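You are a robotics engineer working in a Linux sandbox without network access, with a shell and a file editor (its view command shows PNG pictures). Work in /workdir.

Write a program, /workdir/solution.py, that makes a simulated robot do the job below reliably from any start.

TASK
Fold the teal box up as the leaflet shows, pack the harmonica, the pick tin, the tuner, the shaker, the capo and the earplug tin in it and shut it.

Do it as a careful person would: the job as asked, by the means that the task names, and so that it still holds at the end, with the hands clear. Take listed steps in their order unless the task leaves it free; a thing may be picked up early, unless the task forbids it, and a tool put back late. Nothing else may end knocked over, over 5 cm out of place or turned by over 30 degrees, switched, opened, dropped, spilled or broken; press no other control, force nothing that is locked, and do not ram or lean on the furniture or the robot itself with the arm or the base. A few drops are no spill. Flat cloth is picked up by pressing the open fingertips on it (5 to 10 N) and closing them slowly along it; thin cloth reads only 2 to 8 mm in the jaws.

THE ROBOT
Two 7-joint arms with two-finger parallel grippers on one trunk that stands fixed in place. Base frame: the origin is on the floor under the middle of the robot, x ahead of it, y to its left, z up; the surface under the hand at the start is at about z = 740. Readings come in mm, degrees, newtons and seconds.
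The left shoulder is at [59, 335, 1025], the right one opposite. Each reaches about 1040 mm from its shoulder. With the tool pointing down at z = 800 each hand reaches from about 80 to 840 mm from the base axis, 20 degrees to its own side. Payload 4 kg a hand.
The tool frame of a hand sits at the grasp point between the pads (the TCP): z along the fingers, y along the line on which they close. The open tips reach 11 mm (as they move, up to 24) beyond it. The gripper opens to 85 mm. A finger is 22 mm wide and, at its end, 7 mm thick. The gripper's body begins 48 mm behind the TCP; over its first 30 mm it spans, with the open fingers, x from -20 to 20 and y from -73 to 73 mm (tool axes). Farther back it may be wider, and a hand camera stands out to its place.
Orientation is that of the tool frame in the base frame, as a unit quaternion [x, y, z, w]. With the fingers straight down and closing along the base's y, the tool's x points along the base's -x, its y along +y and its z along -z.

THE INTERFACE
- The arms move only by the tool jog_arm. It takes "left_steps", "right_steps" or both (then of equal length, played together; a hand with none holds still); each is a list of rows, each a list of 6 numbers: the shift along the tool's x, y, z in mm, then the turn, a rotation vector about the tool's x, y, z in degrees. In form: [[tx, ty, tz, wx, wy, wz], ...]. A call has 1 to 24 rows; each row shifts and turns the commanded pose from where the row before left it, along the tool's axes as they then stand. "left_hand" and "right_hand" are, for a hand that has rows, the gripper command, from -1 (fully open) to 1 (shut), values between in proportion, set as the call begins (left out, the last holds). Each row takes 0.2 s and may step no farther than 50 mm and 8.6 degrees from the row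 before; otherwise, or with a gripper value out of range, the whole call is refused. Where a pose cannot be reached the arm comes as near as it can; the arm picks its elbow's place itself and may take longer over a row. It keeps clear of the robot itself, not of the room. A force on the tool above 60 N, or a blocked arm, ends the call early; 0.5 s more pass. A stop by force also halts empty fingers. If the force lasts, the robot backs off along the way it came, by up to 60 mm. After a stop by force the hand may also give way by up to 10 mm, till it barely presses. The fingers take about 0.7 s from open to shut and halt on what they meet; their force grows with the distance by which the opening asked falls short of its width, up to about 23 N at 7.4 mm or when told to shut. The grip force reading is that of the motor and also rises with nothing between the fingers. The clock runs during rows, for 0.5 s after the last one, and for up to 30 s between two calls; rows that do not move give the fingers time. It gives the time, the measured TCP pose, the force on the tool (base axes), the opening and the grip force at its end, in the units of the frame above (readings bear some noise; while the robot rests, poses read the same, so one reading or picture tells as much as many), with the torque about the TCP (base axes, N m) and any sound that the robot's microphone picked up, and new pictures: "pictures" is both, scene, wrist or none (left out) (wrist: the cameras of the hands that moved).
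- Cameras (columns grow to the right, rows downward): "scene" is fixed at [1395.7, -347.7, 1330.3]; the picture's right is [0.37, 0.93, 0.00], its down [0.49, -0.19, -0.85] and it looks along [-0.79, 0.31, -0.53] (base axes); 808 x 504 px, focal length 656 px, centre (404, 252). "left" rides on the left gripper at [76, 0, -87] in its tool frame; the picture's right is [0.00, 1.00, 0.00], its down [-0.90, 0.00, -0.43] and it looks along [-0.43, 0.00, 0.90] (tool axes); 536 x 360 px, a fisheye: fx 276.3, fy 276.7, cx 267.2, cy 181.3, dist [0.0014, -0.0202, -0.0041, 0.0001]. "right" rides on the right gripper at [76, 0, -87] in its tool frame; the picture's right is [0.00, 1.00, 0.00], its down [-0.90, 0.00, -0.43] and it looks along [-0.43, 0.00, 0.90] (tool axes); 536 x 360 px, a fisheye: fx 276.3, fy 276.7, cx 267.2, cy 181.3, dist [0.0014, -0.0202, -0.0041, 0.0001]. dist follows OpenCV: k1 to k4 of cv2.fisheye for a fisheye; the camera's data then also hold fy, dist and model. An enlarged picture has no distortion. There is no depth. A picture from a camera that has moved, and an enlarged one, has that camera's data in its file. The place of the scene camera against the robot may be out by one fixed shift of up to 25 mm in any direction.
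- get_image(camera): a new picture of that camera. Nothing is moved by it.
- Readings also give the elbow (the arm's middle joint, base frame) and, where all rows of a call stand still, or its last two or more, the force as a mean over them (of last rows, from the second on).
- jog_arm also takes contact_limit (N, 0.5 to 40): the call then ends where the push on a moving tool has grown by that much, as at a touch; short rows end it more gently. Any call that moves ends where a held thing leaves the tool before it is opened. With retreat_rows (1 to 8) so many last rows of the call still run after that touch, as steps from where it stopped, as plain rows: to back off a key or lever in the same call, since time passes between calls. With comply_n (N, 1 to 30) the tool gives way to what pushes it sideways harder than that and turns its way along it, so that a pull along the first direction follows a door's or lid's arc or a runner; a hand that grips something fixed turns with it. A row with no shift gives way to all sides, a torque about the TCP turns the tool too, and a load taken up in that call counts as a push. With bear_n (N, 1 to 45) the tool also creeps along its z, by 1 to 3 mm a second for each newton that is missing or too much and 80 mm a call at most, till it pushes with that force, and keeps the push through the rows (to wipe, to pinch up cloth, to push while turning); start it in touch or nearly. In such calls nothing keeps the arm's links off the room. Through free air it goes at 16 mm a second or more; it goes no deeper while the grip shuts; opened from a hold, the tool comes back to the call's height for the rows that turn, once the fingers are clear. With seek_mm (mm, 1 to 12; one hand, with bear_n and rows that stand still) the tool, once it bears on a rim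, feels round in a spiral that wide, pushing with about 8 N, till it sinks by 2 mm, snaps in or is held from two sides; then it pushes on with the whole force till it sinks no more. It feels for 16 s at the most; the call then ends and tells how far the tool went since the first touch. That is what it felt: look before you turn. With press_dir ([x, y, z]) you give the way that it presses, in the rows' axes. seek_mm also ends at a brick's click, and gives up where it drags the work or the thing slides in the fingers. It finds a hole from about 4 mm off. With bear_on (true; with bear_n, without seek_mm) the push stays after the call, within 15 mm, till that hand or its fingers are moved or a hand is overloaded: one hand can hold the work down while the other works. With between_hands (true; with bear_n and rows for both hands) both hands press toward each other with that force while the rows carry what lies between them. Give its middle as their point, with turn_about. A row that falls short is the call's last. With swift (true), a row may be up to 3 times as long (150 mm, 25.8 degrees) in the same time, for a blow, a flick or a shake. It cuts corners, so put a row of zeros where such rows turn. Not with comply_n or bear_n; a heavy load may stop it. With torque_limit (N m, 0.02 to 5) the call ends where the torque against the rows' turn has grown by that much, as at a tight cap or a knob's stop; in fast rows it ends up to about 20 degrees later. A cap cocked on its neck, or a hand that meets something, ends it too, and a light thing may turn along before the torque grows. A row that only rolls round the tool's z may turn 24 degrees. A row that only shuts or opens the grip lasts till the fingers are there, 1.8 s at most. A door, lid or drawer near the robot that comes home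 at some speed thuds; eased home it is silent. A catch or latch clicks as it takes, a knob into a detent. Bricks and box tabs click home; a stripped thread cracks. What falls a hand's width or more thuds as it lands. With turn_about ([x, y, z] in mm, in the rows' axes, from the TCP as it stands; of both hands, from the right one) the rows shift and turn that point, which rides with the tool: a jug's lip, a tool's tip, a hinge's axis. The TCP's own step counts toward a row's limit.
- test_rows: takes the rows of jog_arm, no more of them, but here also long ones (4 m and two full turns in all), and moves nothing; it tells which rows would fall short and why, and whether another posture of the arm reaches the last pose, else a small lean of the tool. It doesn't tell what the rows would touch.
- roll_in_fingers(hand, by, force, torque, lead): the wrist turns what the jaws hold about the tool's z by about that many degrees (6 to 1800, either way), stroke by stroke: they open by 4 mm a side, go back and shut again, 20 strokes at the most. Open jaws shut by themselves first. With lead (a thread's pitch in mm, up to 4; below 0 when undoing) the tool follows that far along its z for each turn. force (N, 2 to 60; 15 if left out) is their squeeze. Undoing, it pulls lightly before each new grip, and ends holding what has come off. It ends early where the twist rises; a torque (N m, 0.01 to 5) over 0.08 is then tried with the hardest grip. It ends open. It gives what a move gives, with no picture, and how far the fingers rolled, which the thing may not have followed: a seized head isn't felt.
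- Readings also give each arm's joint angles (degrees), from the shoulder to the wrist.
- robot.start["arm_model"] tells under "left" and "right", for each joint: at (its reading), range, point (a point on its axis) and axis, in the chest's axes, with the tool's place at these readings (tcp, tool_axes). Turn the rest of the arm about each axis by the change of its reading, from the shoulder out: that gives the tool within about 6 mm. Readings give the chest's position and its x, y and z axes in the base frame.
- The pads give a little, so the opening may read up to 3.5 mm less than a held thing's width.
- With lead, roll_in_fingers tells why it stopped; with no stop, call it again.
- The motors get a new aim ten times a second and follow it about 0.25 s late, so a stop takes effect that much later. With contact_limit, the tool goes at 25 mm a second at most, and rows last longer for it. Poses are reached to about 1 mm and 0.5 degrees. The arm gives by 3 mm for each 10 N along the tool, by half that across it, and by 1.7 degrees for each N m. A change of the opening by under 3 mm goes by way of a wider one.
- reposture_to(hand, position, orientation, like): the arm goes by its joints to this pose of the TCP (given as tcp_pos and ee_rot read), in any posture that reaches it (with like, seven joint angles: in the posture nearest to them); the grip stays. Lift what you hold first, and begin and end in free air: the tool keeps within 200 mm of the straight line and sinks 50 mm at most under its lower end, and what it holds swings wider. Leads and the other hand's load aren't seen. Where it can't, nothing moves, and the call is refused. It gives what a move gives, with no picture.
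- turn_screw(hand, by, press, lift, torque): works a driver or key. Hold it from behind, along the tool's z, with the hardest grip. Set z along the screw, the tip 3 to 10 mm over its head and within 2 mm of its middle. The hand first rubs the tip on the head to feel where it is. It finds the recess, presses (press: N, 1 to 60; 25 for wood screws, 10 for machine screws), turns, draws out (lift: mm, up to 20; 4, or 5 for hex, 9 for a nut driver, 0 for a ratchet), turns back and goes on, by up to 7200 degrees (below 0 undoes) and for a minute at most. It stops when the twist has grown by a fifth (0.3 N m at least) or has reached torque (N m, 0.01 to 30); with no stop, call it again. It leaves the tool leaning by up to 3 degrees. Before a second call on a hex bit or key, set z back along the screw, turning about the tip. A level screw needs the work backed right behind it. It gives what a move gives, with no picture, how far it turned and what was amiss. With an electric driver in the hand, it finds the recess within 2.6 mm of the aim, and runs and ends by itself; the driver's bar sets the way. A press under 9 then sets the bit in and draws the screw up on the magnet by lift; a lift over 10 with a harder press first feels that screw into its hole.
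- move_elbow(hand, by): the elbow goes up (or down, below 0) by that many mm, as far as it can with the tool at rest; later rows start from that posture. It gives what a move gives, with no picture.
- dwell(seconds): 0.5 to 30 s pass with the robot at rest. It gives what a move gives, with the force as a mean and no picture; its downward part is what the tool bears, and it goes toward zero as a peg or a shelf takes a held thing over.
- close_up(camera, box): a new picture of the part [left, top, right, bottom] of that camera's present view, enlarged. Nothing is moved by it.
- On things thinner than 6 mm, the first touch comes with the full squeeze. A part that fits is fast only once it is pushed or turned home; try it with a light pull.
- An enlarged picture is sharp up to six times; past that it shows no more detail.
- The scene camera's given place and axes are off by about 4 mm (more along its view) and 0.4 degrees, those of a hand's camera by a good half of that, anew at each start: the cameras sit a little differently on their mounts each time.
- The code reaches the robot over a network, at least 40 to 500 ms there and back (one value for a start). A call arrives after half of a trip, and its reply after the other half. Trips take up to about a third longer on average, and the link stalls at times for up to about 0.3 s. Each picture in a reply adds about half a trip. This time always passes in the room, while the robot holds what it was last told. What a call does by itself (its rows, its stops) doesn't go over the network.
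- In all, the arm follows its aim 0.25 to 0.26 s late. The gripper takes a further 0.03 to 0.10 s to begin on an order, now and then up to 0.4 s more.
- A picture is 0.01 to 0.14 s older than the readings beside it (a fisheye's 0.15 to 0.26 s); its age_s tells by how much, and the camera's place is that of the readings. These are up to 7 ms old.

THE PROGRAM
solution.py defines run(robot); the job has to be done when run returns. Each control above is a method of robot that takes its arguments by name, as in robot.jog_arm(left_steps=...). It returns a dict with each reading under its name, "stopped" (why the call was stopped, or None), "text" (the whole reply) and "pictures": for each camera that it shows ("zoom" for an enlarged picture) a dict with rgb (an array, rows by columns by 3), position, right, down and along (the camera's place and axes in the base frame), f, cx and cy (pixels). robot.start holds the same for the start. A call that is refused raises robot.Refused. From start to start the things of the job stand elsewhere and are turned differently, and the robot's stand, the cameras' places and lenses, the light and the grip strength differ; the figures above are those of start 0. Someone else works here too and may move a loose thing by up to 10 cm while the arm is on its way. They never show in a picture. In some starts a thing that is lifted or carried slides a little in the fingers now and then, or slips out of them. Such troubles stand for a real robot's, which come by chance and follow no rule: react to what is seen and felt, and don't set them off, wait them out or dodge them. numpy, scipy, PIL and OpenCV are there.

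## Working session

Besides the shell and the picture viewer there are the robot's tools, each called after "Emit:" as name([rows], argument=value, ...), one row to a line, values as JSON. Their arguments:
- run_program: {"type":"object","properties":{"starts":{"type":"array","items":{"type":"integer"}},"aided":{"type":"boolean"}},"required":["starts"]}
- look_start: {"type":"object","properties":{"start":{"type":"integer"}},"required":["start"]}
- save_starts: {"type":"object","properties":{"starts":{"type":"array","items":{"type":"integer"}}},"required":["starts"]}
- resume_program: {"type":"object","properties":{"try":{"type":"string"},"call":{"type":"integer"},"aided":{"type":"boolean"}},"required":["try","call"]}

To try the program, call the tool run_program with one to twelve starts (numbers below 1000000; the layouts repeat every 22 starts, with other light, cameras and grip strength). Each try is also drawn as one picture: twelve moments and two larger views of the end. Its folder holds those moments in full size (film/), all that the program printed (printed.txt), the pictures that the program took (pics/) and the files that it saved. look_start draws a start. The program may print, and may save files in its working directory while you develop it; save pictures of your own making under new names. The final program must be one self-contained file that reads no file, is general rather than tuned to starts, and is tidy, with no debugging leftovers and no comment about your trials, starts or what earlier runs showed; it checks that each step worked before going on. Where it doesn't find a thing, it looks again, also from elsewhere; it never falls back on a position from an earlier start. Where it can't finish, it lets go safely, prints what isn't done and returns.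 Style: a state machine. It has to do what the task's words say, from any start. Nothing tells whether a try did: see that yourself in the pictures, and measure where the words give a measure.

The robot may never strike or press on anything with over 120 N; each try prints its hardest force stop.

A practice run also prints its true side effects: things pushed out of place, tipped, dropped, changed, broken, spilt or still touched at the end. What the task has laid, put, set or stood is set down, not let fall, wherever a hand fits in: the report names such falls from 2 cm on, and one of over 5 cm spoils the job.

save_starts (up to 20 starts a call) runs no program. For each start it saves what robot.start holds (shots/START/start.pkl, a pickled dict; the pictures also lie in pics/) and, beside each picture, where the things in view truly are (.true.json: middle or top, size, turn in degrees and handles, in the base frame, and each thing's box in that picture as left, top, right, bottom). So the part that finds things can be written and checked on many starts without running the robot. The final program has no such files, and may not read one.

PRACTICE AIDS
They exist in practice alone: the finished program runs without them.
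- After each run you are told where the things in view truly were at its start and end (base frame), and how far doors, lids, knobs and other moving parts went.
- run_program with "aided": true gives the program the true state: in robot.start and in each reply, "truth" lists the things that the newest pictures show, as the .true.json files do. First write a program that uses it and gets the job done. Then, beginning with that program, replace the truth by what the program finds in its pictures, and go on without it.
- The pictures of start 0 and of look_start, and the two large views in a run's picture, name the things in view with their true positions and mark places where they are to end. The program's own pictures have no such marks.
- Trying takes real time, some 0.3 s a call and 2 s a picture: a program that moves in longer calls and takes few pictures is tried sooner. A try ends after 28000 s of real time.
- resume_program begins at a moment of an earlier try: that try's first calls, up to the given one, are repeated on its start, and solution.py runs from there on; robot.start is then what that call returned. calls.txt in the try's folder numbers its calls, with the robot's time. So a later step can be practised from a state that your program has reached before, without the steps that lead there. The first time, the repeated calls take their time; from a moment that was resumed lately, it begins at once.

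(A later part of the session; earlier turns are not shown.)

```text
truly, at the start (base frame, mm): teal box middle [481.0, -39.0, 741.0], turned -53.0 degrees; harmonica middle [269.0, -86.0, 750.0], turned -62.0 degrees; teal box inside top [482.0, -38.0, 743.0], turned -53.0 degrees; pick tin middle [326.0, -198.0, 748.0], turned -167.0 degrees; tuner middle [316.0, 141.0, 751.0], turned -57.0 degrees; shaker middle [799.0, -87.0, 750.0], turned 137.0 degrees; capo middle [683.0, -137.0, 749.0], turned -161.0 degrees; earplug tin middle [917.0, -102.0, 749.0], turned 89.0 degrees; teal box right front ear middle [475.0, -193.0, 741.0], turned to -0.0 degrees (shut 90.0, open 0.0); teal box left back ear middle [485.0, 114.0, 741.0], turned to 0.0 degrees (shut 90.0, open 0.0); teal box right side middle [553.0, -135.0, 741.0], turned to 0.0 degrees (shut 90.0, open 0.0); teal box left side middle [409.0, 57.0, 741.0], turned to 0.0 degrees (shut 90.0, open 0.0); teal box wall top middle [383.0, -112.0, 741.0], turned to -0.0 degrees (shut 90.0, open 0.0); teal box front wall middle [405.0, -96.0, 741.0], turned to -0.0 degrees (shut 90.0, open 0.0); teal box left lid wing middle [566.0, 162.0, 741.0], turned to 0.0 degrees (shut 90.0, open 0.0); teal box inner wall middle [362.0, -128.0, 741.0], turned to 0.0 degrees (shut 90.0, open 0.0)
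truly, at the end (base frame, mm): teal box middle [524.0, -87.0, 741.0], turned -5.0 degrees; teal box wall top middle [519.0, -155.0, 789.0], turned to 90.4 degrees (shut 90.0, open 0.0); teal box front wall middle [519.0, -158.0, 765.0], turned to 89.4 degrees (shut 90.0, open 0.0); teal box inner wall middle [519.0, -151.0, 765.0], turned to 88.7 degrees (shut 90.0, open 0.0); teal box lid flap middle [519.0, -147.0, 769.0], turned to 86.7 degrees (shut 90.0, open 0.0); teal box back wall middle [530.0, -14.0, 765.0], turned to 87.3 degrees (shut 90.0, open 0.0); teal box right front ear middle [586.0, -160.0, 765.0], turned to 89.6 degrees (shut 90.0, open 0.0); teal box lid middle [525.0, -79.0, 788.0], turned to 92.9 degrees (shut 90.0, open 0.0); teal box right lid wing middle [615.0, -90.0, 771.0], turned to 95.5 degrees (shut 90.0, open 0.0); teal box right side middle [621.0, -94.0, 765.0], turned to 89.4 degrees (shut 90.0, open 0.0); teal box left side middle [428.0, -79.0, 765.0], turned to 89.4 degrees (shut 90.0, open 0.0); leaflet middle [614.0, 381.0, 873.0], turned 1.0 degrees
truly, parts that move: teal box right front ear turns from 90 (shut) to 0 (open) degrees: -0 at the start, -21.5 to 155.9 on the way, 89.6 at the end; teal box left back ear turns from 90 (shut) to 0 (open) degrees: 0 at the start, -22.2 to 154.5 on the way, 89.4 at the end; teal box right side turns from 90 (shut) to 0 (open) degrees: 0 at the start, 0 to 143.9 on the way, 89.4 at the end; teal box left side turns from 90 (shut) to 0 (open) degrees: 0 at the start, 0 to 144.1 on the way, 89.4 at the end; teal box wall top turns from 90 (shut) to 0 (open) degrees: -0 at the start, -0.1 to 96.2 on the way, 90.4 at the end; teal box front wall turns from 90 (shut) to 0 (open) degrees: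 -0 at the start, -0.1 to 90.5 on the way, 89.4 at the end; teal box left lid wing turns from 90 (shut) to 0 (open) degrees: 0 at the start, 0 to 160.1 on the way, 91 at the end; teal box inner wall turns from 90 (shut) to 0 (open) degrees: 0 at the start, -0.3 to 108.8 on the way, 88.7 at the end
END done

start 140: the program ran to its end; ended at 1094 s after 603 calls; force stops 0; side effects: none; picture: runs/044_start140/film.png
truly, at the start (base frame, mm): teal box middle [574.0, -91.0, 741.0], turned -18.0 degrees; harmonica middle [367.0, -168.0, 750.0], turned -131.0 degrees; teal box inside top [575.0, -89.0, 743.0], turned -18.0 degrees; pick tin middle [331.0, 21.0, 748.0], turned 178.0 degrees; tuner middle [339.0, -59.0, 751.0], turned -21.0 degrees; shaker middle [904.0, -4.0, 750.0], turned -134.0 degrees; capo middle [854.0, -122.0, 749.0], turned 100.0 degrees; earplug tin middle [878.0, 97.0, 749.0], turned 167.0 degrees; leaflet middle [581.0, 374.0, 873.0], turned -3.0 degrees; teal box inner wall middle [529.0, -233.0, 741.0], turned to -0.0 degrees (shut 90.0, open 0.0); teal box wall top middle [537.0, -207.0, 741.0], turned to -0.0 degrees (shut 90.0, open 0.0); teal box left lid wing middle [526.0, 122.0, 741.0], turned to 0.0 degrees (shut 90.0, open 0.0); teal box front wall middle [545.0, -182.0, 741.0], turned to -0.0 degrees (shut 90.0, open 0.0); teal box left front ear middle [430.0, -147.0, 741.0], turned to -0.0 degrees (shut 90.0, open 0.0); teal box lid flap middle [656.0, 167.0, 741.0], turned to 0.0 degrees (shut 90.0, open 0.0); teal box left back ear middle [488.0, 36.0, 741.0], turned to 0.0 degrees (shut 90.0, open 0.0)
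truly, at the end (base frame, mm): teal box middle [542.0, -101.0, 741.0], turned -5.0 degrees; teal box wall top middle [536.0, -169.0, 789.0], turned to 90.0 degrees (shut 90.0, open 0.0); teal box front wall middle [536.0, -173.0, 765.0], turned to 89.4 degrees (shut 90.0, open 0.0); teal box lid flap middle [537.0, -161.0, 769.0], turned to 86.8 degrees (shut 90.0, open 0.0); teal box inner wall middle [537.0, -165.0, 765.0], turned to 89.1 degrees (shut 90.0, open 0.0); teal box back wall middle [549.0, -29.0, 765.0], turned to 87.3 degrees (shut 90.0, open 0.0); teal box lid middle [543.0, -94.0, 788.0], turned to 92.7 degrees (shut 90.0, open 0.0); teal box right lid wing middle [633.0, -105.0, 771.0], turned to 95.5 degrees (shut 90.0, open 0.0); teal box right side middle [639.0, -110.0, 765.0], turned to 89.3 degrees (shut 90.0, open 0.0); teal box left side middle [446.0, -92.0, 765.0], turned to 89.3 degrees (shut 90.0, open 0.0); leaflet middle [581.0, 374.0, 873.0], turned -3.0 degrees
truly, parts that move: teal box inner wall turns from 90 (shut) to 0 (open) degrees: -0 at the start, -0.9 to 114.5 on the way, 89.1 at the end; teal box wall top turns from 90 (shut) to 0 (open) degrees: -0 at the start, -0.4 to 90.7 on the way, 90 at the end; teal box left lid wing turns from 90 (shut) to 0 (open) degrees: 0 at the start, 0 to 160.4 on the way, 90.9 at the end; teal box front wall turns from 90 (shut) to 0 (open) degrees: -0 at the start, -0.2 to 90.5 on the way, 89.4 at the end; teal box left front ear turns from 90 (shut) to 0 (open) degrees: -0 at the start, -18.4 to 157.2 on the way, 89.7 at the end; teal box lid flap turns from 90 (shut) to 0 (open) degrees: 0 at the start, 0 to 104.5 on the way, 86.8 at the end; teal box left back ear turns from 90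 (shut) to 0 (open) degrees: 0 at the start, -18.4 to 156.5 on the way, 89.4 at the end; teal box lid turns from 90 (shut) to 0 (open) degrees: -0 at the start, -0.5 to 92.7 on the way, 92.7 at the end
Trying to roll the front wall over the ears: the rolled front wall is 38 mm thick.
END done

start 142: the program ran to its end; ended at 911 s after 600 calls; force stops 0; side effects: none; picture: runs/044_start142/film.png
truly, at the start (base frame, mm): teal box middle [634.0, -27.0, 741.0], turned -1.0 degrees; harmonica middle [404.0, 104.0, 750.0], turned -72.0 degrees; teal box inside top [634.0, -25.0, 743.0], turned -1.0 degrees; pick tin middle [376.0, -171.0, 748.0], turned 158.0 degrees; tuner middle [420.0, -96.0, 751.0], turned -96.0 degrees; shaker middle [838.0, -102.0, 750.0], turned 127.0 degrees; capo middle [933.0, 16.0, 749.0], turned -45.0 degrees; earplug tin middle [774.0, -201.0, 749.0], turned -9.0 degrees; teal box left lid wing middle [527.0, 163.0, 741.0], turned to 0.0 degrees (shut 90.0, open 0.0); teal box left back ear middle [515.0, 70.0, 741.0], turned to 0.0 degrees (shut 90.0, open 0.0); teal box lid middle [637.0, 158.0, 741.0], turned to -0.0 degrees (shut 90.0, open 0.0); leaflet middle [650.0, 387.0, 873.0], turned -1.0 degrees; teal box lid flap middle [638.0, 244.0, 741.0], turned to 0.0 degrees (shut 90.0, open 0.0); teal box back wall middle [635.0, 68.0, 741.0], turned to -0.0 degrees (shut 90.0, open 0.0); teal box left front ear middle [512.0, -122.0, 741.0], turned to -0.0 degrees (shut 90.0, open 0.0); teal box left side middle [513.0, -25.0, 741.0], turned to 0.0 degrees (shut 90.0, open 0.0)
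truly, at the end (base frame, mm): teal box middle [541.0, -82.0, 741.0], turned -1.0 degrees; teal box wall top middle [540.0, -150.0, 789.0], turned to 90.2 degrees (shut 90.0, open 0.0); teal box front wall middle [540.0, -154.0, 765.0], turned to 89.4 degrees (shut 90.0, open 0.0); teal box inner wall middle [540.0, -146.0, 765.0], turned to 89.0 degrees (shut 90.0, open 0.0); teal box lid flap middle [541.0, -142.0, 768.0], turned to 86.4 degrees (shut 90.0, open 0.0); teal box back wall middle [542.0, -9.0, 765.0], turned to 87.4 degrees (shut 90.0, open 0.0); teal box lid middle [541.0, -75.0, 788.0], turned to 93.2 degrees (shut 90.0, open 0.0); teal box right lid wing middle [632.0, -78.0, 770.0], turned to 95.3 degrees (shut 90.0, open 0.0); teal box left side middle [444.0, -81.0, 765.0], turned to 89.3 degrees (shut 90.0, open 0.0); teal box right side middle [638.0, -83.0, 765.0], turned to 89.3 degrees (shut 90.0, open 0.0); leaflet middle [650.0, 387.0, 873.0], turned -1.0 degrees
truly, parts that move: teal box left lid wing turns from 90 (shut) to 0 (open) degrees: 0 at the start, 0 to 161.3 on the way, 90.7 at the end; teal box left back ear turns from 90 (shut) to 0 (open) degrees: 0 at the start, -25.3 to 153.2 on the way, 89.4 at the end; teal box lid turns from 90 (shut) to 0 (open) degrees: -0 at the start, -0.6 to 93.2 on the way, 93.2 at the end; teal box lid flap turns from 90 (shut) to 0 (open) degrees: 0 at the start, 0 to 109.7 on the way, 86.4 at the end; teal box back wall turns from 90 (shut) to 0 (open) degrees: -0 at the start, -0.2 to 90.5 on the way, 87.4 at the end; teal box left front ear turns from 90 (shut) to 0 (open) degrees: -0 at the start, -25.3 to 156.3 on the way, 89.6 at the end; teal box left side turns from 90 (shut) to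 0 (open) degrees: 0 at the start, 0 to 145.2 on the way, 89.3 at the end; teal box right lid wing turns from 90 (shut) to 0 (open) degrees: 0 at the start, 0 to 172 on the way, 95.3 at the end
END done

start 143: the program ran to its end; ended at 1052 s after 568 calls; force stops 0; side effects: none; picture: runs/044_start143/film.png
truly, at the start (base frame, mm): teal box middle [632.0, 52.0, 741.0], turned 3.0 degrees; harmonica middle [325.0, 12.0, 750.0], turned -35.0 degrees; teal box inside top [632.0, 54.0, 743.0], turned 3.0 degrees; pick tin middle [320.0, 129.0, 748.0], turned 162.0 degrees; tuner middle [428.0, 175.0, 751.0], turned -66.0 degrees; shaker middle [989.0, 7.0, 750.0], turned -178.0 degrees; capo middle [815.0, 147.0, 749.0], turned -59.0 degrees; earplug tin middle [905.0, -47.0, 749.0], turned -176.0 degrees; teal box left front ear middle [517.0, -52.0, 741.0], turned to -0.0 degrees (shut 90.0, open 0.0); teal box inner wall middle [640.0, -96.0, 741.0], turned to 0.0 degrees (shut 90.0, open 0.0); teal box wall top middle [639.0, -70.0, 741.0], turned to -0.0 degrees (shut 90.0, open 0.0); teal box left lid wing middle [512.0, 234.0, 741.0], turned to 0.0 degrees (shut 90.0, open 0.0); teal box left back ear middle [507.0, 140.0, 741.0], turned to 0.0 degrees (shut 90.0, open 0.0); teal box front wall middle [637.0, -43.0, 741.0], turned to -0.0 degrees (shut 90.0, open 0.0); teal box lid middle [621.0, 237.0, 741.0], turned to -0.0 degrees (shut 90.0, open 0.0); teal box back wall middle [626.0, 147.0, 741.0], turned to -0.0 degrees (shut 90.0, open 0.0)
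truly, at the end (base frame, mm): teal box middle [508.0, 5.0, 741.0], turned 0.0 degrees; teal box wall top middle [508.0, -64.0, 788.0], turned to 90.8 degrees (shut 90.0, open 0.0); teal box front wall middle [508.0, -67.0, 765.0], turned to 89.4 degrees (shut 90.0, open 0.0); teal box inner wall middle [508.0, -60.0, 765.0], turned to 88.4 degrees (shut 90.0, open 0.0); teal box lid flap middle [508.0, -55.0, 767.0], turned to 86.2 degrees (shut 90.0, open 0.0); teal box back wall middle [508.0, 78.0, 765.0], turned to 87.4 degrees (shut 90.0, open 0.0); teal box right front ear middle [576.0, -63.0, 765.0], turned to 89.6 degrees (shut 90.0, open 0.0); teal box lid middle [508.0, 12.0, 788.0], turned to 93.4 degrees (shut 90.0, open 0.0); teal box right lid wing middle [599.0, 10.0, 770.0], turned to 94.3 degrees (shut 90.0, open 0.0); teal box left side middle [412.0, 5.0, 765.0], turned to 89.4 degrees (shut 90.0, open 0.0); teal box right side middle [605.0, 5.0, 765.0], turned to 89.4 degrees (shut 90.0, open 0.0); leaflet middle [592.0, 480.0, 873.0], turned 5.0 degrees
truly, parts that move: teal box left front ear turns from 90 (shut) to 0 (open) degrees: -0 at the start, -24.5 to 154.9 on the way, 89.6 at the end; teal box inner wall turns from 90 (shut) to 0 (open) degrees: 0 at the start, -1 to 108.7 on the way, 88.4 at the end; teal box wall top turns from 90 (shut) to 0 (open) degrees: -0 at the start, -0.5 to 96.8 on the way, 90.8 at the end; teal box left lid wing turns from 90 (shut) to 0 (open) degrees: 0 at the start, 0 to 159.4 on the way, 90.3 at the end; teal box left back ear turns from 90 (shut) to 0 (open) degrees: 0 at the start, -24.5 to 155.5 on the way, 89.4 at the end; teal box front wall turns from 90 (shut) to 0 (open) degrees: -0 at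 the start, -0.1 to 90.5 on the way, 89.4 at the end; teal box lid turns from 90 (shut) to 0 (open) degrees: -0 at the start, -0.4 to 93.4 on the way, 93.4 at the end; teal box back wall turns from 90 (shut) to 0 (open) degrees: -0 at the start, -0.2 to 90.3 on the way, 87.4 at the end
Trying to move things out of the way: the left hand stopped in row 11 (left hand): the held thing left the tool; the commanded pose is now the measured one.
END done

start 144: the program ran to its end; ended at 726 s after 416 calls; force stops 0; side effects: fan box lid is still touched; picture: runs/044_start144/film.png
truly, at the start (base frame, mm): teal box middle [637.0, 41.0, 741.0], turned -15.0 degrees; harmonica middle [390.0, 99.0, 750.0], turned -14.0 degrees; teal box inside top [638.0, 43.0, 743.0], turned -15.0 degrees; pick tin middle [342.0, 205.0, 748.0], turned -10.0 degrees; tuner middle [362.0, 1.0, 751.0], turned -19.0 degrees; shaker middle [961.0, -7.0, 750.0], turned 65.0 degrees; capo middle [909.0, 290.0, 749.0], turned -81.0 degrees; earplug tin middle [852.0, 55.0, 749.0], turned 93.0 degrees; teal box left lid wing middle [581.0, 252.0, 741.0], turned to 0.0 degrees (shut 90.0, open 0.0); leaflet middle [627.0, 495.0, 873.0], turned 0.0 degrees; teal box left front ear middle [496.0, -21.0, 741.0], turned to -0.0 degrees (shut 90.0, open 0.0); teal box left back ear middle [547.0, 164.0, 741.0], turned to 0.0 degrees (shut 90.0, open 0.0); teal box inner wall middle [598.0, -102.0, 741.0], turned to -0.0 degrees (shut 90.0, open 0.0); teal box wall top middle [605.0, -76.0, 741.0], turned to -0.0 degrees (shut 90.0, open 0.0); teal box front wall middle [612.0, -50.0, 741.0], turned to -0.0 degrees (shut 90.0, open 0.0); teal box left side middle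 [521.0, 73.0, 741.0], turned to 0.0 degrees (shut 90.0, open 0.0)
truly, at the end (base frame, mm): teal box middle [507.0, 61.0, 742.0], turned 2.0 degrees; harmonica middle [295.0, 98.0, 750.0], turned -90.0 degrees; teal box inside top [507.0, 63.0, 743.0], turned 2.0 degrees; pick tin middle [286.0, 205.0, 748.0], turned 90.0 degrees; tuner middle [290.0, -26.0, 751.0], turned 105.0 degrees; shaker middle [961.0, -7.0, 750.0], turned 65.0 degrees; capo middle [909.0, 290.0, 749.0], turned -81.0 degrees; earplug tin middle [852.0, 55.0, 749.0], turned 93.0 degrees; teal box lid middle [500.0, 246.0, 741.0], turned to 0.0 degrees (shut 90.0, open 0.0); teal box back wall middle [504.0, 157.0, 741.0], turned to -0.0 degrees (shut 90.0, open 0.0); teal box left lid wing middle [410.0, 246.0, 759.0], turned to 95.4 degrees (shut 90.0, open 0.0); teal box left back ear middle [434.0, 127.0, 765.0], turned to 88.8 degrees (shut 90.0, open 0.0); teal box right back ear middle [575.0, 133.0, 765.0], turned to 88.8 degrees (shut 90.0, open 0.0); teal box lid flap middle [496.0, 332.0, 742.0], turned to 0.2 degrees (shut 90.0, open 0.0); teal box right lid wing middle [609.0, 254.0, 742.0], turned to 0.4 degrees (shut 90.0, open 0.0); teal box left side middle [411.0, 57.0, 765.0], turned to 89.2 degrees (shut 90.0, open 0.0)
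truly, parts that move: teal box left lid wing turns from 90 (shut) to 0 (open) degrees: 0 at the start, 0 to 161.3 on the way, 95.4 at the end; teal box left front ear turns from 90 (shut) to 0 (open) degrees: -0 at the start, -20.9 to 155.4 on the way, 89.6 at the end; teal box left back ear turns from 90 (shut) to 0 (open) degrees: 0 at the start, -20.8 to 157.4 on the way, 88.8 at the end; teal box inner wall turns from 90 (shut) to 0 (open) degrees: -0 at the start, -1.3 to 108.9 on the way, 90.4 at the end; teal box wall top turns from 90 (shut) to 0 (open) degrees: -0 at the start, -0.8 to 90.5 on the way, 88.7 at the end; teal box front wall turns from 90 (shut) to 0 (open) degrees: -0 at the start, -0.1 to 90.1 on the way, 89.4 at the end; teal box left side turns from 90 (shut) to 0 (open) degrees: 0 at the start, 0 to 143.6 on the way, 89.2 at the end; teal box lid turns from 90 (shut) to 0 (open) degrees: -0 at the start, -0.5 to 0.2 on the way, 0 at the end
INJECT
Trying to fold the lid's wings and flap: the right hand stopped in row 2 (right hand): the held thing left the tool; the commanded pose is now the measured one.
Trying to fold the lid's wings and flap: the left hand stopped in row 4 (left hand): the arm was blocked (upper arm on something outside); the commanded pose is now the measured one.
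While letting go: the left hand stopped in row 2 (left hand): the arm was blocked (upper arm on something outside); the commanded pose is now the measured one.
While letting go: the left hand stopped in row 5 (left hand): the arm was blocked (forearm on something outside); the commanded pose is now the measured one.
Trying to make room again: the left hand stopped in row 3 (left hand): the arm was blocked (forearm on something outside); the commanded pose is now the measured one.
Trying to fold the lid's wings and flap: the left hand stopped in row 4 (left hand): the arm was blocked (upper arm on something outside); the commanded pose is now the measured one.
Trying to fold the lid's wings and flap: the left hand stopped in row 8 (left hand): the arm was blocked (upper arm on something outside); the commanded pose is now the measured one.
While letting go: the left hand stopped in row 5 (left hand): the arm was blocked (upper arm on something outside); the commanded pose is now the measured one.
While letting go: the left hand stopped in row 4 (left hand): the arm was blocked (upper arm on something outside); the commanded pose is now the measured one.

start 146: the program ran to its end; ended at 883 s after 588 calls; force stops 0; side effects: none; picture: runs/044_start146/film.png
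truly, at the start (base frame, mm): teal box middle [599.0, 60.0, 741.0], turned -3.0 degrees; harmonica middle [368.0, -46.0, 750.0], turned -27.0 degrees; teal box inside top [599.0, 62.0, 743.0], turned -3.0 degrees; pick tin middle [429.0, 232.0, 748.0], turned 140.0 degrees; tuner middle [323.0, 208.0, 751.0], turned -42.0 degrees; shaker middle [822.0, -63.0, 750.0], turned 85.0 degrees; capo middle [1002.0, 127.0, 749.0], turned -38.0 degrees; earplug tin middle [798.0, 9.0, 749.0], turned 3.0 degrees; teal box left front ear middle [474.0, -30.0, 741.0], turned to -0.0 degrees (shut 90.0, open 0.0); teal box left lid wing middle [500.0, 254.0, 741.0], turned to 0.0 degrees (shut 90.0, open 0.0); teal box inner wall middle [591.0, -88.0, 741.0], turned to 0.0 degrees (shut 90.0, open 0.0); teal box wall top middle [592.0, -62.0, 741.0], turned to -0.0 degrees (shut 90.0, open 0.0); leaflet middle [635.0, 488.0, 873.0], turned 3.0 degrees; teal box left back ear middle [485.0, 161.0, 741.0], turned to 0.0 degrees (shut 90.0, open 0.0); teal box front wall middle [594.0, -35.0, 741.0], turned to -0.0 degrees (shut 90.0, open 0.0); teal box lid flap middle [614.0, 330.0, 741.0], turned to 0.0 degrees (shut 90.0, open 0.0)
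truly, at the end (base frame, mm): teal box middle [512.0, 16.0, 741.0], turned -10.0 degrees; teal box wall top middle [500.0, -52.0, 789.0], turned to 90.2 degrees (shut 90.0, open 0.0); teal box front wall middle [499.0, -55.0, 765.0], turned to 89.4 degrees (shut 90.0, open 0.0); teal box lid flap middle [501.0, -43.0, 770.0], turned to 87.2 degrees (shut 90.0, open 0.0); teal box inner wall middle [500.0, -48.0, 765.0], turned to 88.9 degrees (shut 90.0, open 0.0); teal box back wall middle [524.0, 88.0, 765.0], turned to 87.3 degrees (shut 90.0, open 0.0); teal box lid middle [513.0, 23.0, 789.0], turned to 92.3 degrees (shut 90.0, open 0.0); teal box right lid wing middle [601.0, 4.0, 771.0], turned to 94.6 degrees (shut 90.0, open 0.0); teal box right side middle [607.0, -1.0, 765.0], turned to 89.3 degrees (shut 90.0, open 0.0); teal box left side middle [416.0, 33.0, 765.0], turned to 89.3 degrees (shut 90.0, open 0.0); leaflet middle [635.0, 488.0, 873.0], turned 3.0 degrees
truly, parts that move: teal box left front ear turns from 90 (shut) to 0 (open) degrees: -0 at the start, -21.9 to 156 on the way, 89.6 at the end; teal box left lid wing turns from 90 (shut) to 0 (open) degrees: 0 at the start, 0 to 160.3 on the way, 91 at the end; teal box inner wall turns from 90 (shut) to 0 (open) degrees: 0 at the start, -0.1 to 108.8 on the way, 88.9 at the end; teal box wall top turns from 90 (shut) to 0 (open) degrees: -0 at the start, -0 to 95.9 on the way, 90.2 at the end; teal box left back ear turns from 90 (shut) to 0 (open) degrees: 0 at the start, -21.9 to 154.7 on the way, 89.4 at the end; teal box front wall turns from 90 (shut) to 0 (open) degrees: -0 at the start, -0.2 to 90.5 on the way, 89.4 at the end; teal box lid flap turns from 90 (shut) to 0 (open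) degrees: 0 at the start, 0 to 104.4 on the way, 87.2 at the end; teal box lid turns from 90 (shut) to 0 (open) degrees: -0 at the start, -0.3 to 92.3 on the way, 92.3 at the end
Trying to pack the things: the left hand fell short of its aim.
END done

start 148: the program ran to its end; ended at 1143 s after 677 calls; force stops 0; side effects: none; picture: runs/044_start148/film.png
truly, at the start (base frame, mm): teal box middle [643.0, -226.0, 741.0], turned -10.0 degrees; harmonica middle [444.0, -102.0, 750.0], turned -113.0 degrees; teal box inside top [643.0, -224.0, 743.0], turned -10.0 degrees; pick tin middle [488.0, 27.0, 748.0], turned -172.0 degrees; tuner middle [372.0, 3.0, 751.0], turned -56.0 degrees; shaker middle [839.0, -527.0, 750.0], turned -47.0 degrees; capo middle [929.0, -343.0, 749.0], turned 60.0 degrees; earplug tin middle [884.0, -156.0, 749.0], turned 106.0 degrees; teal box left lid wing middle [567.0, -22.0, 741.0], turned to 0.0 degrees (shut 90.0, open 0.0); teal box left front ear middle [508.0, -301.0, 741.0], turned to -0.0 degrees (shut 90.0, open 0.0); teal box left back ear middle [541.0, -112.0, 741.0], turned to 0.0 degrees (shut 90.0, open 0.0); teal box lid flap middle [689.0, 41.0, 741.0], turned to 0.0 degrees (shut 90.0, open 0.0); teal box left side middle [525.0, -205.0, 741.0], turned to 0.0 degrees (shut 90.0, open 0.0); teal box lid middle [675.0, -43.0, 741.0], turned to -0.0 degrees (shut 90.0, open 0.0); teal box inner wall middle [618.0, -372.0, 741.0], turned to 0.0 degrees (shut 90.0, open 0.0); teal box wall top middle [622.0, -346.0, 741.0], turned to -0.0 degrees (shut 90.0, open 0.0)
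truly, at the end (base frame, mm): teal box middle [532.0, -154.0, 741.0], turned -1.0 degrees; teal box wall top middle [531.0, -223.0, 789.0], turned to 86.8 degrees (shut 90.0, open 0.0); teal box front wall middle [531.0, -226.0, 765.0], turned to 89.4 degrees (shut 90.0, open 0.0); teal box inner wall middle [531.0, -219.0, 766.0], turned to 92.3 degrees (shut 90.0, open 0.0); teal box lid flap middle [531.0, -214.0, 769.0], turned to 86.6 degrees (shut 90.0, open 0.0); teal box back wall middle [533.0, -81.0, 765.0], turned to 87.3 degrees (shut 90.0, open 0.0); teal box right back ear middle [603.0, -86.0, 765.0], turned to 89.4 degrees (shut 90.0, open 0.0); teal box lid middle [532.0, -147.0, 788.0], turned to 93.0 degrees (shut 90.0, open 0.0); teal box right lid wing middle [622.0, -151.0, 770.0], turned to 95.2 degrees (shut 90.0, open 0.0); teal box left side middle [435.0, -153.0, 765.0], turned to 89.2 degrees (shut 90.0, open 0.0); teal box right side middle [629.0, -155.0, 765.0], turned to 89.2 degrees (shut 90.0, open 0.0); leaflet middle [932.0, 116.0, 873.0], turned -46.0 degrees
truly, parts that move: teal box left lid wing turns from 90 (shut) to 0 (open) degrees: 0 at the start, 0 to 163.3 on the way, 92.2 at the end; teal box left front ear turns from 90 (shut) to 0 (open) degrees: -0 at the start, -21.6 to 155.6 on the way, 90.2 at the end; teal box left back ear turns from 90 (shut) to 0 (open) degrees: 0 at the start, -21.6 to 155.8 on the way, 89.4 at the end; teal box lid flap turns from 90 (shut) to 0 (open) degrees: 0 at the start, 0 to 103.7 on the way, 86.6 at the end; teal box left side turns from 90 (shut) to 0 (open) degrees: 0 at the start, 0 to 143.9 on the way, 89.2 at the end; teal box lid turns from 90 (shut) to 0 (open) degrees: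 -0 at the start, -0.5 to 93 on the way, 93 at the end; teal box inner wall turns from 90 (shut) to 0 (open) degrees: 0 at the start, 0 to 109.2 on the way, 92.3 at the end; teal box wall top turns from 90 (shut) to 0 (open) degrees: -0 at the start, -0 to 90.4 on the way, 86.8 at the end
INJECT
Trying to pack the things: the right hand fell short of its aim.
END done

start 149: the program ran to its end; ended at 912 s after 599 calls; force stops 0; side effects: none; picture: runs/044_start149/film.png
truly, at the start (base frame, mm): teal box middle [605.0, -15.0, 741.0], turned -12.0 degrees; harmonica middle [389.0, -132.0, 750.0], turned 62.0 degrees; teal box inside top [605.0, -13.0, 743.0], turned -12.0 degrees; pick tin middle [310.0, -48.0, 748.0], turned 1.0 degrees; tuner middle [384.0, 137.0, 751.0], turned -14.0 degrees; shaker middle [972.0, 161.0, 750.0], turned -118.0 degrees; capo middle [883.0, 173.0, 749.0], turned 72.0 degrees; earplug tin middle [870.0, -5.0, 749.0], turned 19.0 degrees; leaflet middle [624.0, 378.0, 873.0], turned -1.0 degrees; teal box left lid wing middle [537.0, 192.0, 741.0], turned to 0.0 degrees (shut 90.0, open 0.0); teal box left front ear middle [467.0, -85.0, 741.0], turned to -0.0 degrees (shut 90.0, open 0.0); teal box left back ear middle [507.0, 103.0, 741.0], turned to 0.0 degrees (shut 90.0, open 0.0); teal box inner wall middle [573.0, -160.0, 741.0], turned to 0.0 degrees (shut 90.0, open 0.0); teal box wall top middle [579.0, -134.0, 741.0], turned to -0.0 degrees (shut 90.0, open 0.0); teal box front wall middle [585.0, -108.0, 741.0], turned to -0.0 degrees (shut 90.0, open 0.0); teal box lid middle [644.0, 166.0, 741.0], turned to -0.0 degrees (shut 90.0, open 0.0)
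truly, at the end (base frame, mm): teal box middle [539.0, -88.0, 741.0], turned -1.0 degrees; teal box wall top middle [537.0, -157.0, 789.0], turned to 88.2 degrees (shut 90.0, open 0.0); teal box front wall middle [537.0, -160.0, 765.0], turned to 89.4 degrees (shut 90.0, open 0.0); teal box lid flap middle [537.0, -148.0, 769.0], turned to 86.8 degrees (shut 90.0, open 0.0); teal box inner wall middle [537.0, -153.0, 766.0], turned to 90.9 degrees (shut 90.0, open 0.0); teal box back wall middle [540.0, -15.0, 765.0], turned to 87.3 degrees (shut 90.0, open 0.0); teal box right front ear middle [605.0, -158.0, 765.0], turned to 89.6 degrees (shut 90.0, open 0.0); teal box right back ear middle [610.0, -21.0, 765.0], turned to 89.4 degrees (shut 90.0, open 0.0); teal box lid middle [539.0, -81.0, 788.0], turned to 92.7 degrees (shut 90.0, open 0.0); teal box right lid wing middle [629.0, -85.0, 771.0], turned to 94.4 degrees (shut 90.0, open 0.0); teal box right side middle [635.0, -90.0, 765.0], turned to 89.2 degrees (shut 90.0, open 0.0); teal box left side middle [442.0, -87.0, 765.0], turned to 89.2 degrees (shut 90.0, open 0.0); leaflet middle [624.0, 378.0, 873.0], turned -1.0 degrees
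truly, parts that move: teal box left lid wing turns from 90 (shut) to 0 (open) degrees: 0 at the start, 0 to 159.6 on the way, 90.2 at the end; teal box left front ear turns from 90 (shut) to 0 (open) degrees: -0 at the start, -13.1 to 156.2 on the way, 90.5 at the end; teal box left back ear turns from 90 (shut) to 0 (open) degrees: 0 at the start, -13.1 to 155 on the way, 89.4 at the end; teal box inner wall turns from 90 (shut) to 0 (open) degrees: 0 at the start, -0.4 to 122.8 on the way, 90.9 at the end; teal box wall top turns from 90 (shut) to 0 (open) degrees: -0 at the start, -0 to 89.2 on the way, 88.2 at the end; teal box front wall turns from 90 (shut) to 0 (open) degrees: -0 at the start, -0.2 to 90.6 on the way, 89.4 at the end; teal box lid turns from 90 (shut) to 0 (open) degrees: -0 at the start, -0.7 to 92.7 on the way, 92.7 at the end; teal box lid flap turns from 90 (shut) to 0 (open) degrees: 0 at the start, 0 to 111.3 on the way, 86.8 at the end
Trying to pack the things: the right hand stopped in row 12 (right hand): the held thing left the tool; the commanded pose is now the measured one.
END done

start 151: the program ran to its end; ended at 970 s after 541 calls; force stops 0; side effects: none; picture: runs/044_start151/film.png
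truly, at the start (base frame, mm): teal box middle [569.0, -30.0, 741.0], turned -14.0 degrees; harmonica middle [315.0, -121.0, 750.0], turned -10.0 degrees; teal box inside top [569.0, -28.0, 743.0], turned -14.0 degrees; pick tin middle [335.0, 191.0, 748.0], turned 82.0 degrees; tuner middle [329.0, 73.0, 751.0], turned -8.0 degrees; shaker middle [753.0, -117.0, 750.0], turned 168.0 degrees; capo middle [846.0, -171.0, 749.0], turned -92.0 degrees; earplug tin middle [778.0, -187.0, 749.0], turned 123.0 degrees; teal box left lid wing middle [507.0, 179.0, 741.0], turned to 0.0 degrees (shut 90.0, open 0.0); leaflet middle [565.0, 384.0, 873.0], turned 0.0 degrees; teal box left back ear middle [475.0, 91.0, 741.0], turned to 0.0 degrees (shut 90.0, open 0.0); teal box lid middle [613.0, 150.0, 741.0], turned to -0.0 degrees (shut 90.0, open 0.0); teal box lid flap middle [634.0, 233.0, 741.0], turned to 0.0 degrees (shut 90.0, open 0.0); teal box back wall middle [592.0, 63.0, 741.0], turned to -0.0 degrees (shut 90.0, open 0.0); teal box inner wall middle [533.0, -174.0, 741.0], turned to 0.0 degrees (shut 90.0, open 0.0); teal box left side middle [452.0, -1.0, 741.0], turned to 0.0 degrees (shut 90.0, open 0.0)
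truly, at the end (base frame, mm): teal box middle [539.0, -83.0, 741.0], turned -3.0 degrees; pick tin middle [595.0, -113.0, 751.0], turned 87.0 degrees; teal box wall top middle [535.0, -151.0, 789.0], turned to 90.5 degrees (shut 90.0, open 0.0); teal box front wall middle [535.0, -154.0, 765.0], turned to 89.4 degrees (shut 90.0, open 0.0); teal box lid flap middle [535.0, -143.0, 769.0], turned to 86.7 degrees (shut 90.0, open 0.0); teal box inner wall middle [535.0, -147.0, 765.0], turned to 88.6 degrees (shut 90.0, open 0.0); teal box right front ear middle [602.0, -155.0, 765.0], turned to 89.6 degrees (shut 90.0, open 0.0); teal box back wall middle [543.0, -10.0, 765.0], turned to 87.3 degrees (shut 90.0, open 0.0); teal box right back ear middle [613.0, -18.0, 765.0], turned to 89.4 degrees (shut 90.0, open 0.0); teal box lid middle [539.0, -76.0, 788.0], turned to 92.9 degrees (shut 90.0, open 0.0); teal box right lid wing middle [629.0, -83.0, 771.0], turned to 95.7 degrees (shut 90.0, open 0.0); teal box right side middle [635.0, -88.0, 765.0], turned to 89.4 degrees (shut 90.0, open 0.0); teal box left side middle [442.0, -77.0, 765.0], turned to 89.4 degrees (shut 90.0, open 0.0); leaflet middle [565.0, 384.0, 873.0], turned 0.0 degrees
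truly, parts that move: teal box left lid wing turns from 90 (shut) to 0 (open) degrees: 0 at the start, 0 to 159.8 on the way, 90.5 at the end; teal box left back ear turns from 90 (shut) to 0 (open) degrees: 0 at the start, -24.9 to 158.1 on the way, 89.4 at the end; teal box lid turns from 90 (shut) to 0 (open) degrees: -0 at the start, -0.4 to 92.9 on the way, 92.9 at the end; teal box lid flap turns from 90 (shut) to 0 (open) degrees: 0 at the start, 0 to 106 on the way, 86.7 at the end; teal box back wall turns from 90 (shut) to 0 (open) degrees: -0 at the start, -0.2 to 90.5 on the way, 87.3 at the end; teal box inner wall turns from 90 (shut) to 0 (open) degrees: 0 at the start, -0.9 to 108.6 on the way, 88.6 at the end; teal box left side turns from 90 (shut) to 0 (open) degrees: 0 at the start, 0 to 145.1 on the way, 89.4 at the end; teal box right lid wing turns from 90 (shut) to 0 (open) degrees: 0 at the start, 0 to 172 on the way, 95.7 at the end
END done
```

```bash
cd /workdir; wc -l src/*.py; ls dev; ls runs | tail -20
```

```text
  105 src/a_base.py
  102 src/b_view.py
  291 src/c_box.py
  187 src/d_things.py
  188 src/e_arm.py
   89 src/f_plan.py
  120 src/g_cell.py
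  100 src/h_find.py
  266 src/i_handle.py
  255 src/j_fold.py
   98 src/k_shut.py
   51 src/l_machine.py
 1852 total
build.py
cam.py
collect.py
data.py
debug.py
e1.py
e10.py
e11.py
e12.py
e13.py
e14.py
e15.py
e16.py
e17.py
e18.py
e19.py
e2.py
e20.py
e3.py
e4.py
e5.py
e6.py
e7.py
e8.py
e9.py
ed.py
f.sh
geo.py
lay.py
ld.py
lg.sh
lib.py
lint.py
mk.sh
mont.py
mounts.pkl
pack.py
pack2.py
st.sh
summ.py
t1.py
t10.py
t11.py
t12.py
t13.py
t2.py
t3.py
t4.py
t5.py
t6.py
t7.py
t8.py
t9.py
x1.py
x2.py
042_start118
042_start120
042_start121
042_start122
042_start126
042_start130
042_start131
043_start122
044_start132
044_start134
044_start135
044_start137
044_start140
044_start142
044_start143
044_start144
044_start146
044_start148
044_start149
044_start151
```

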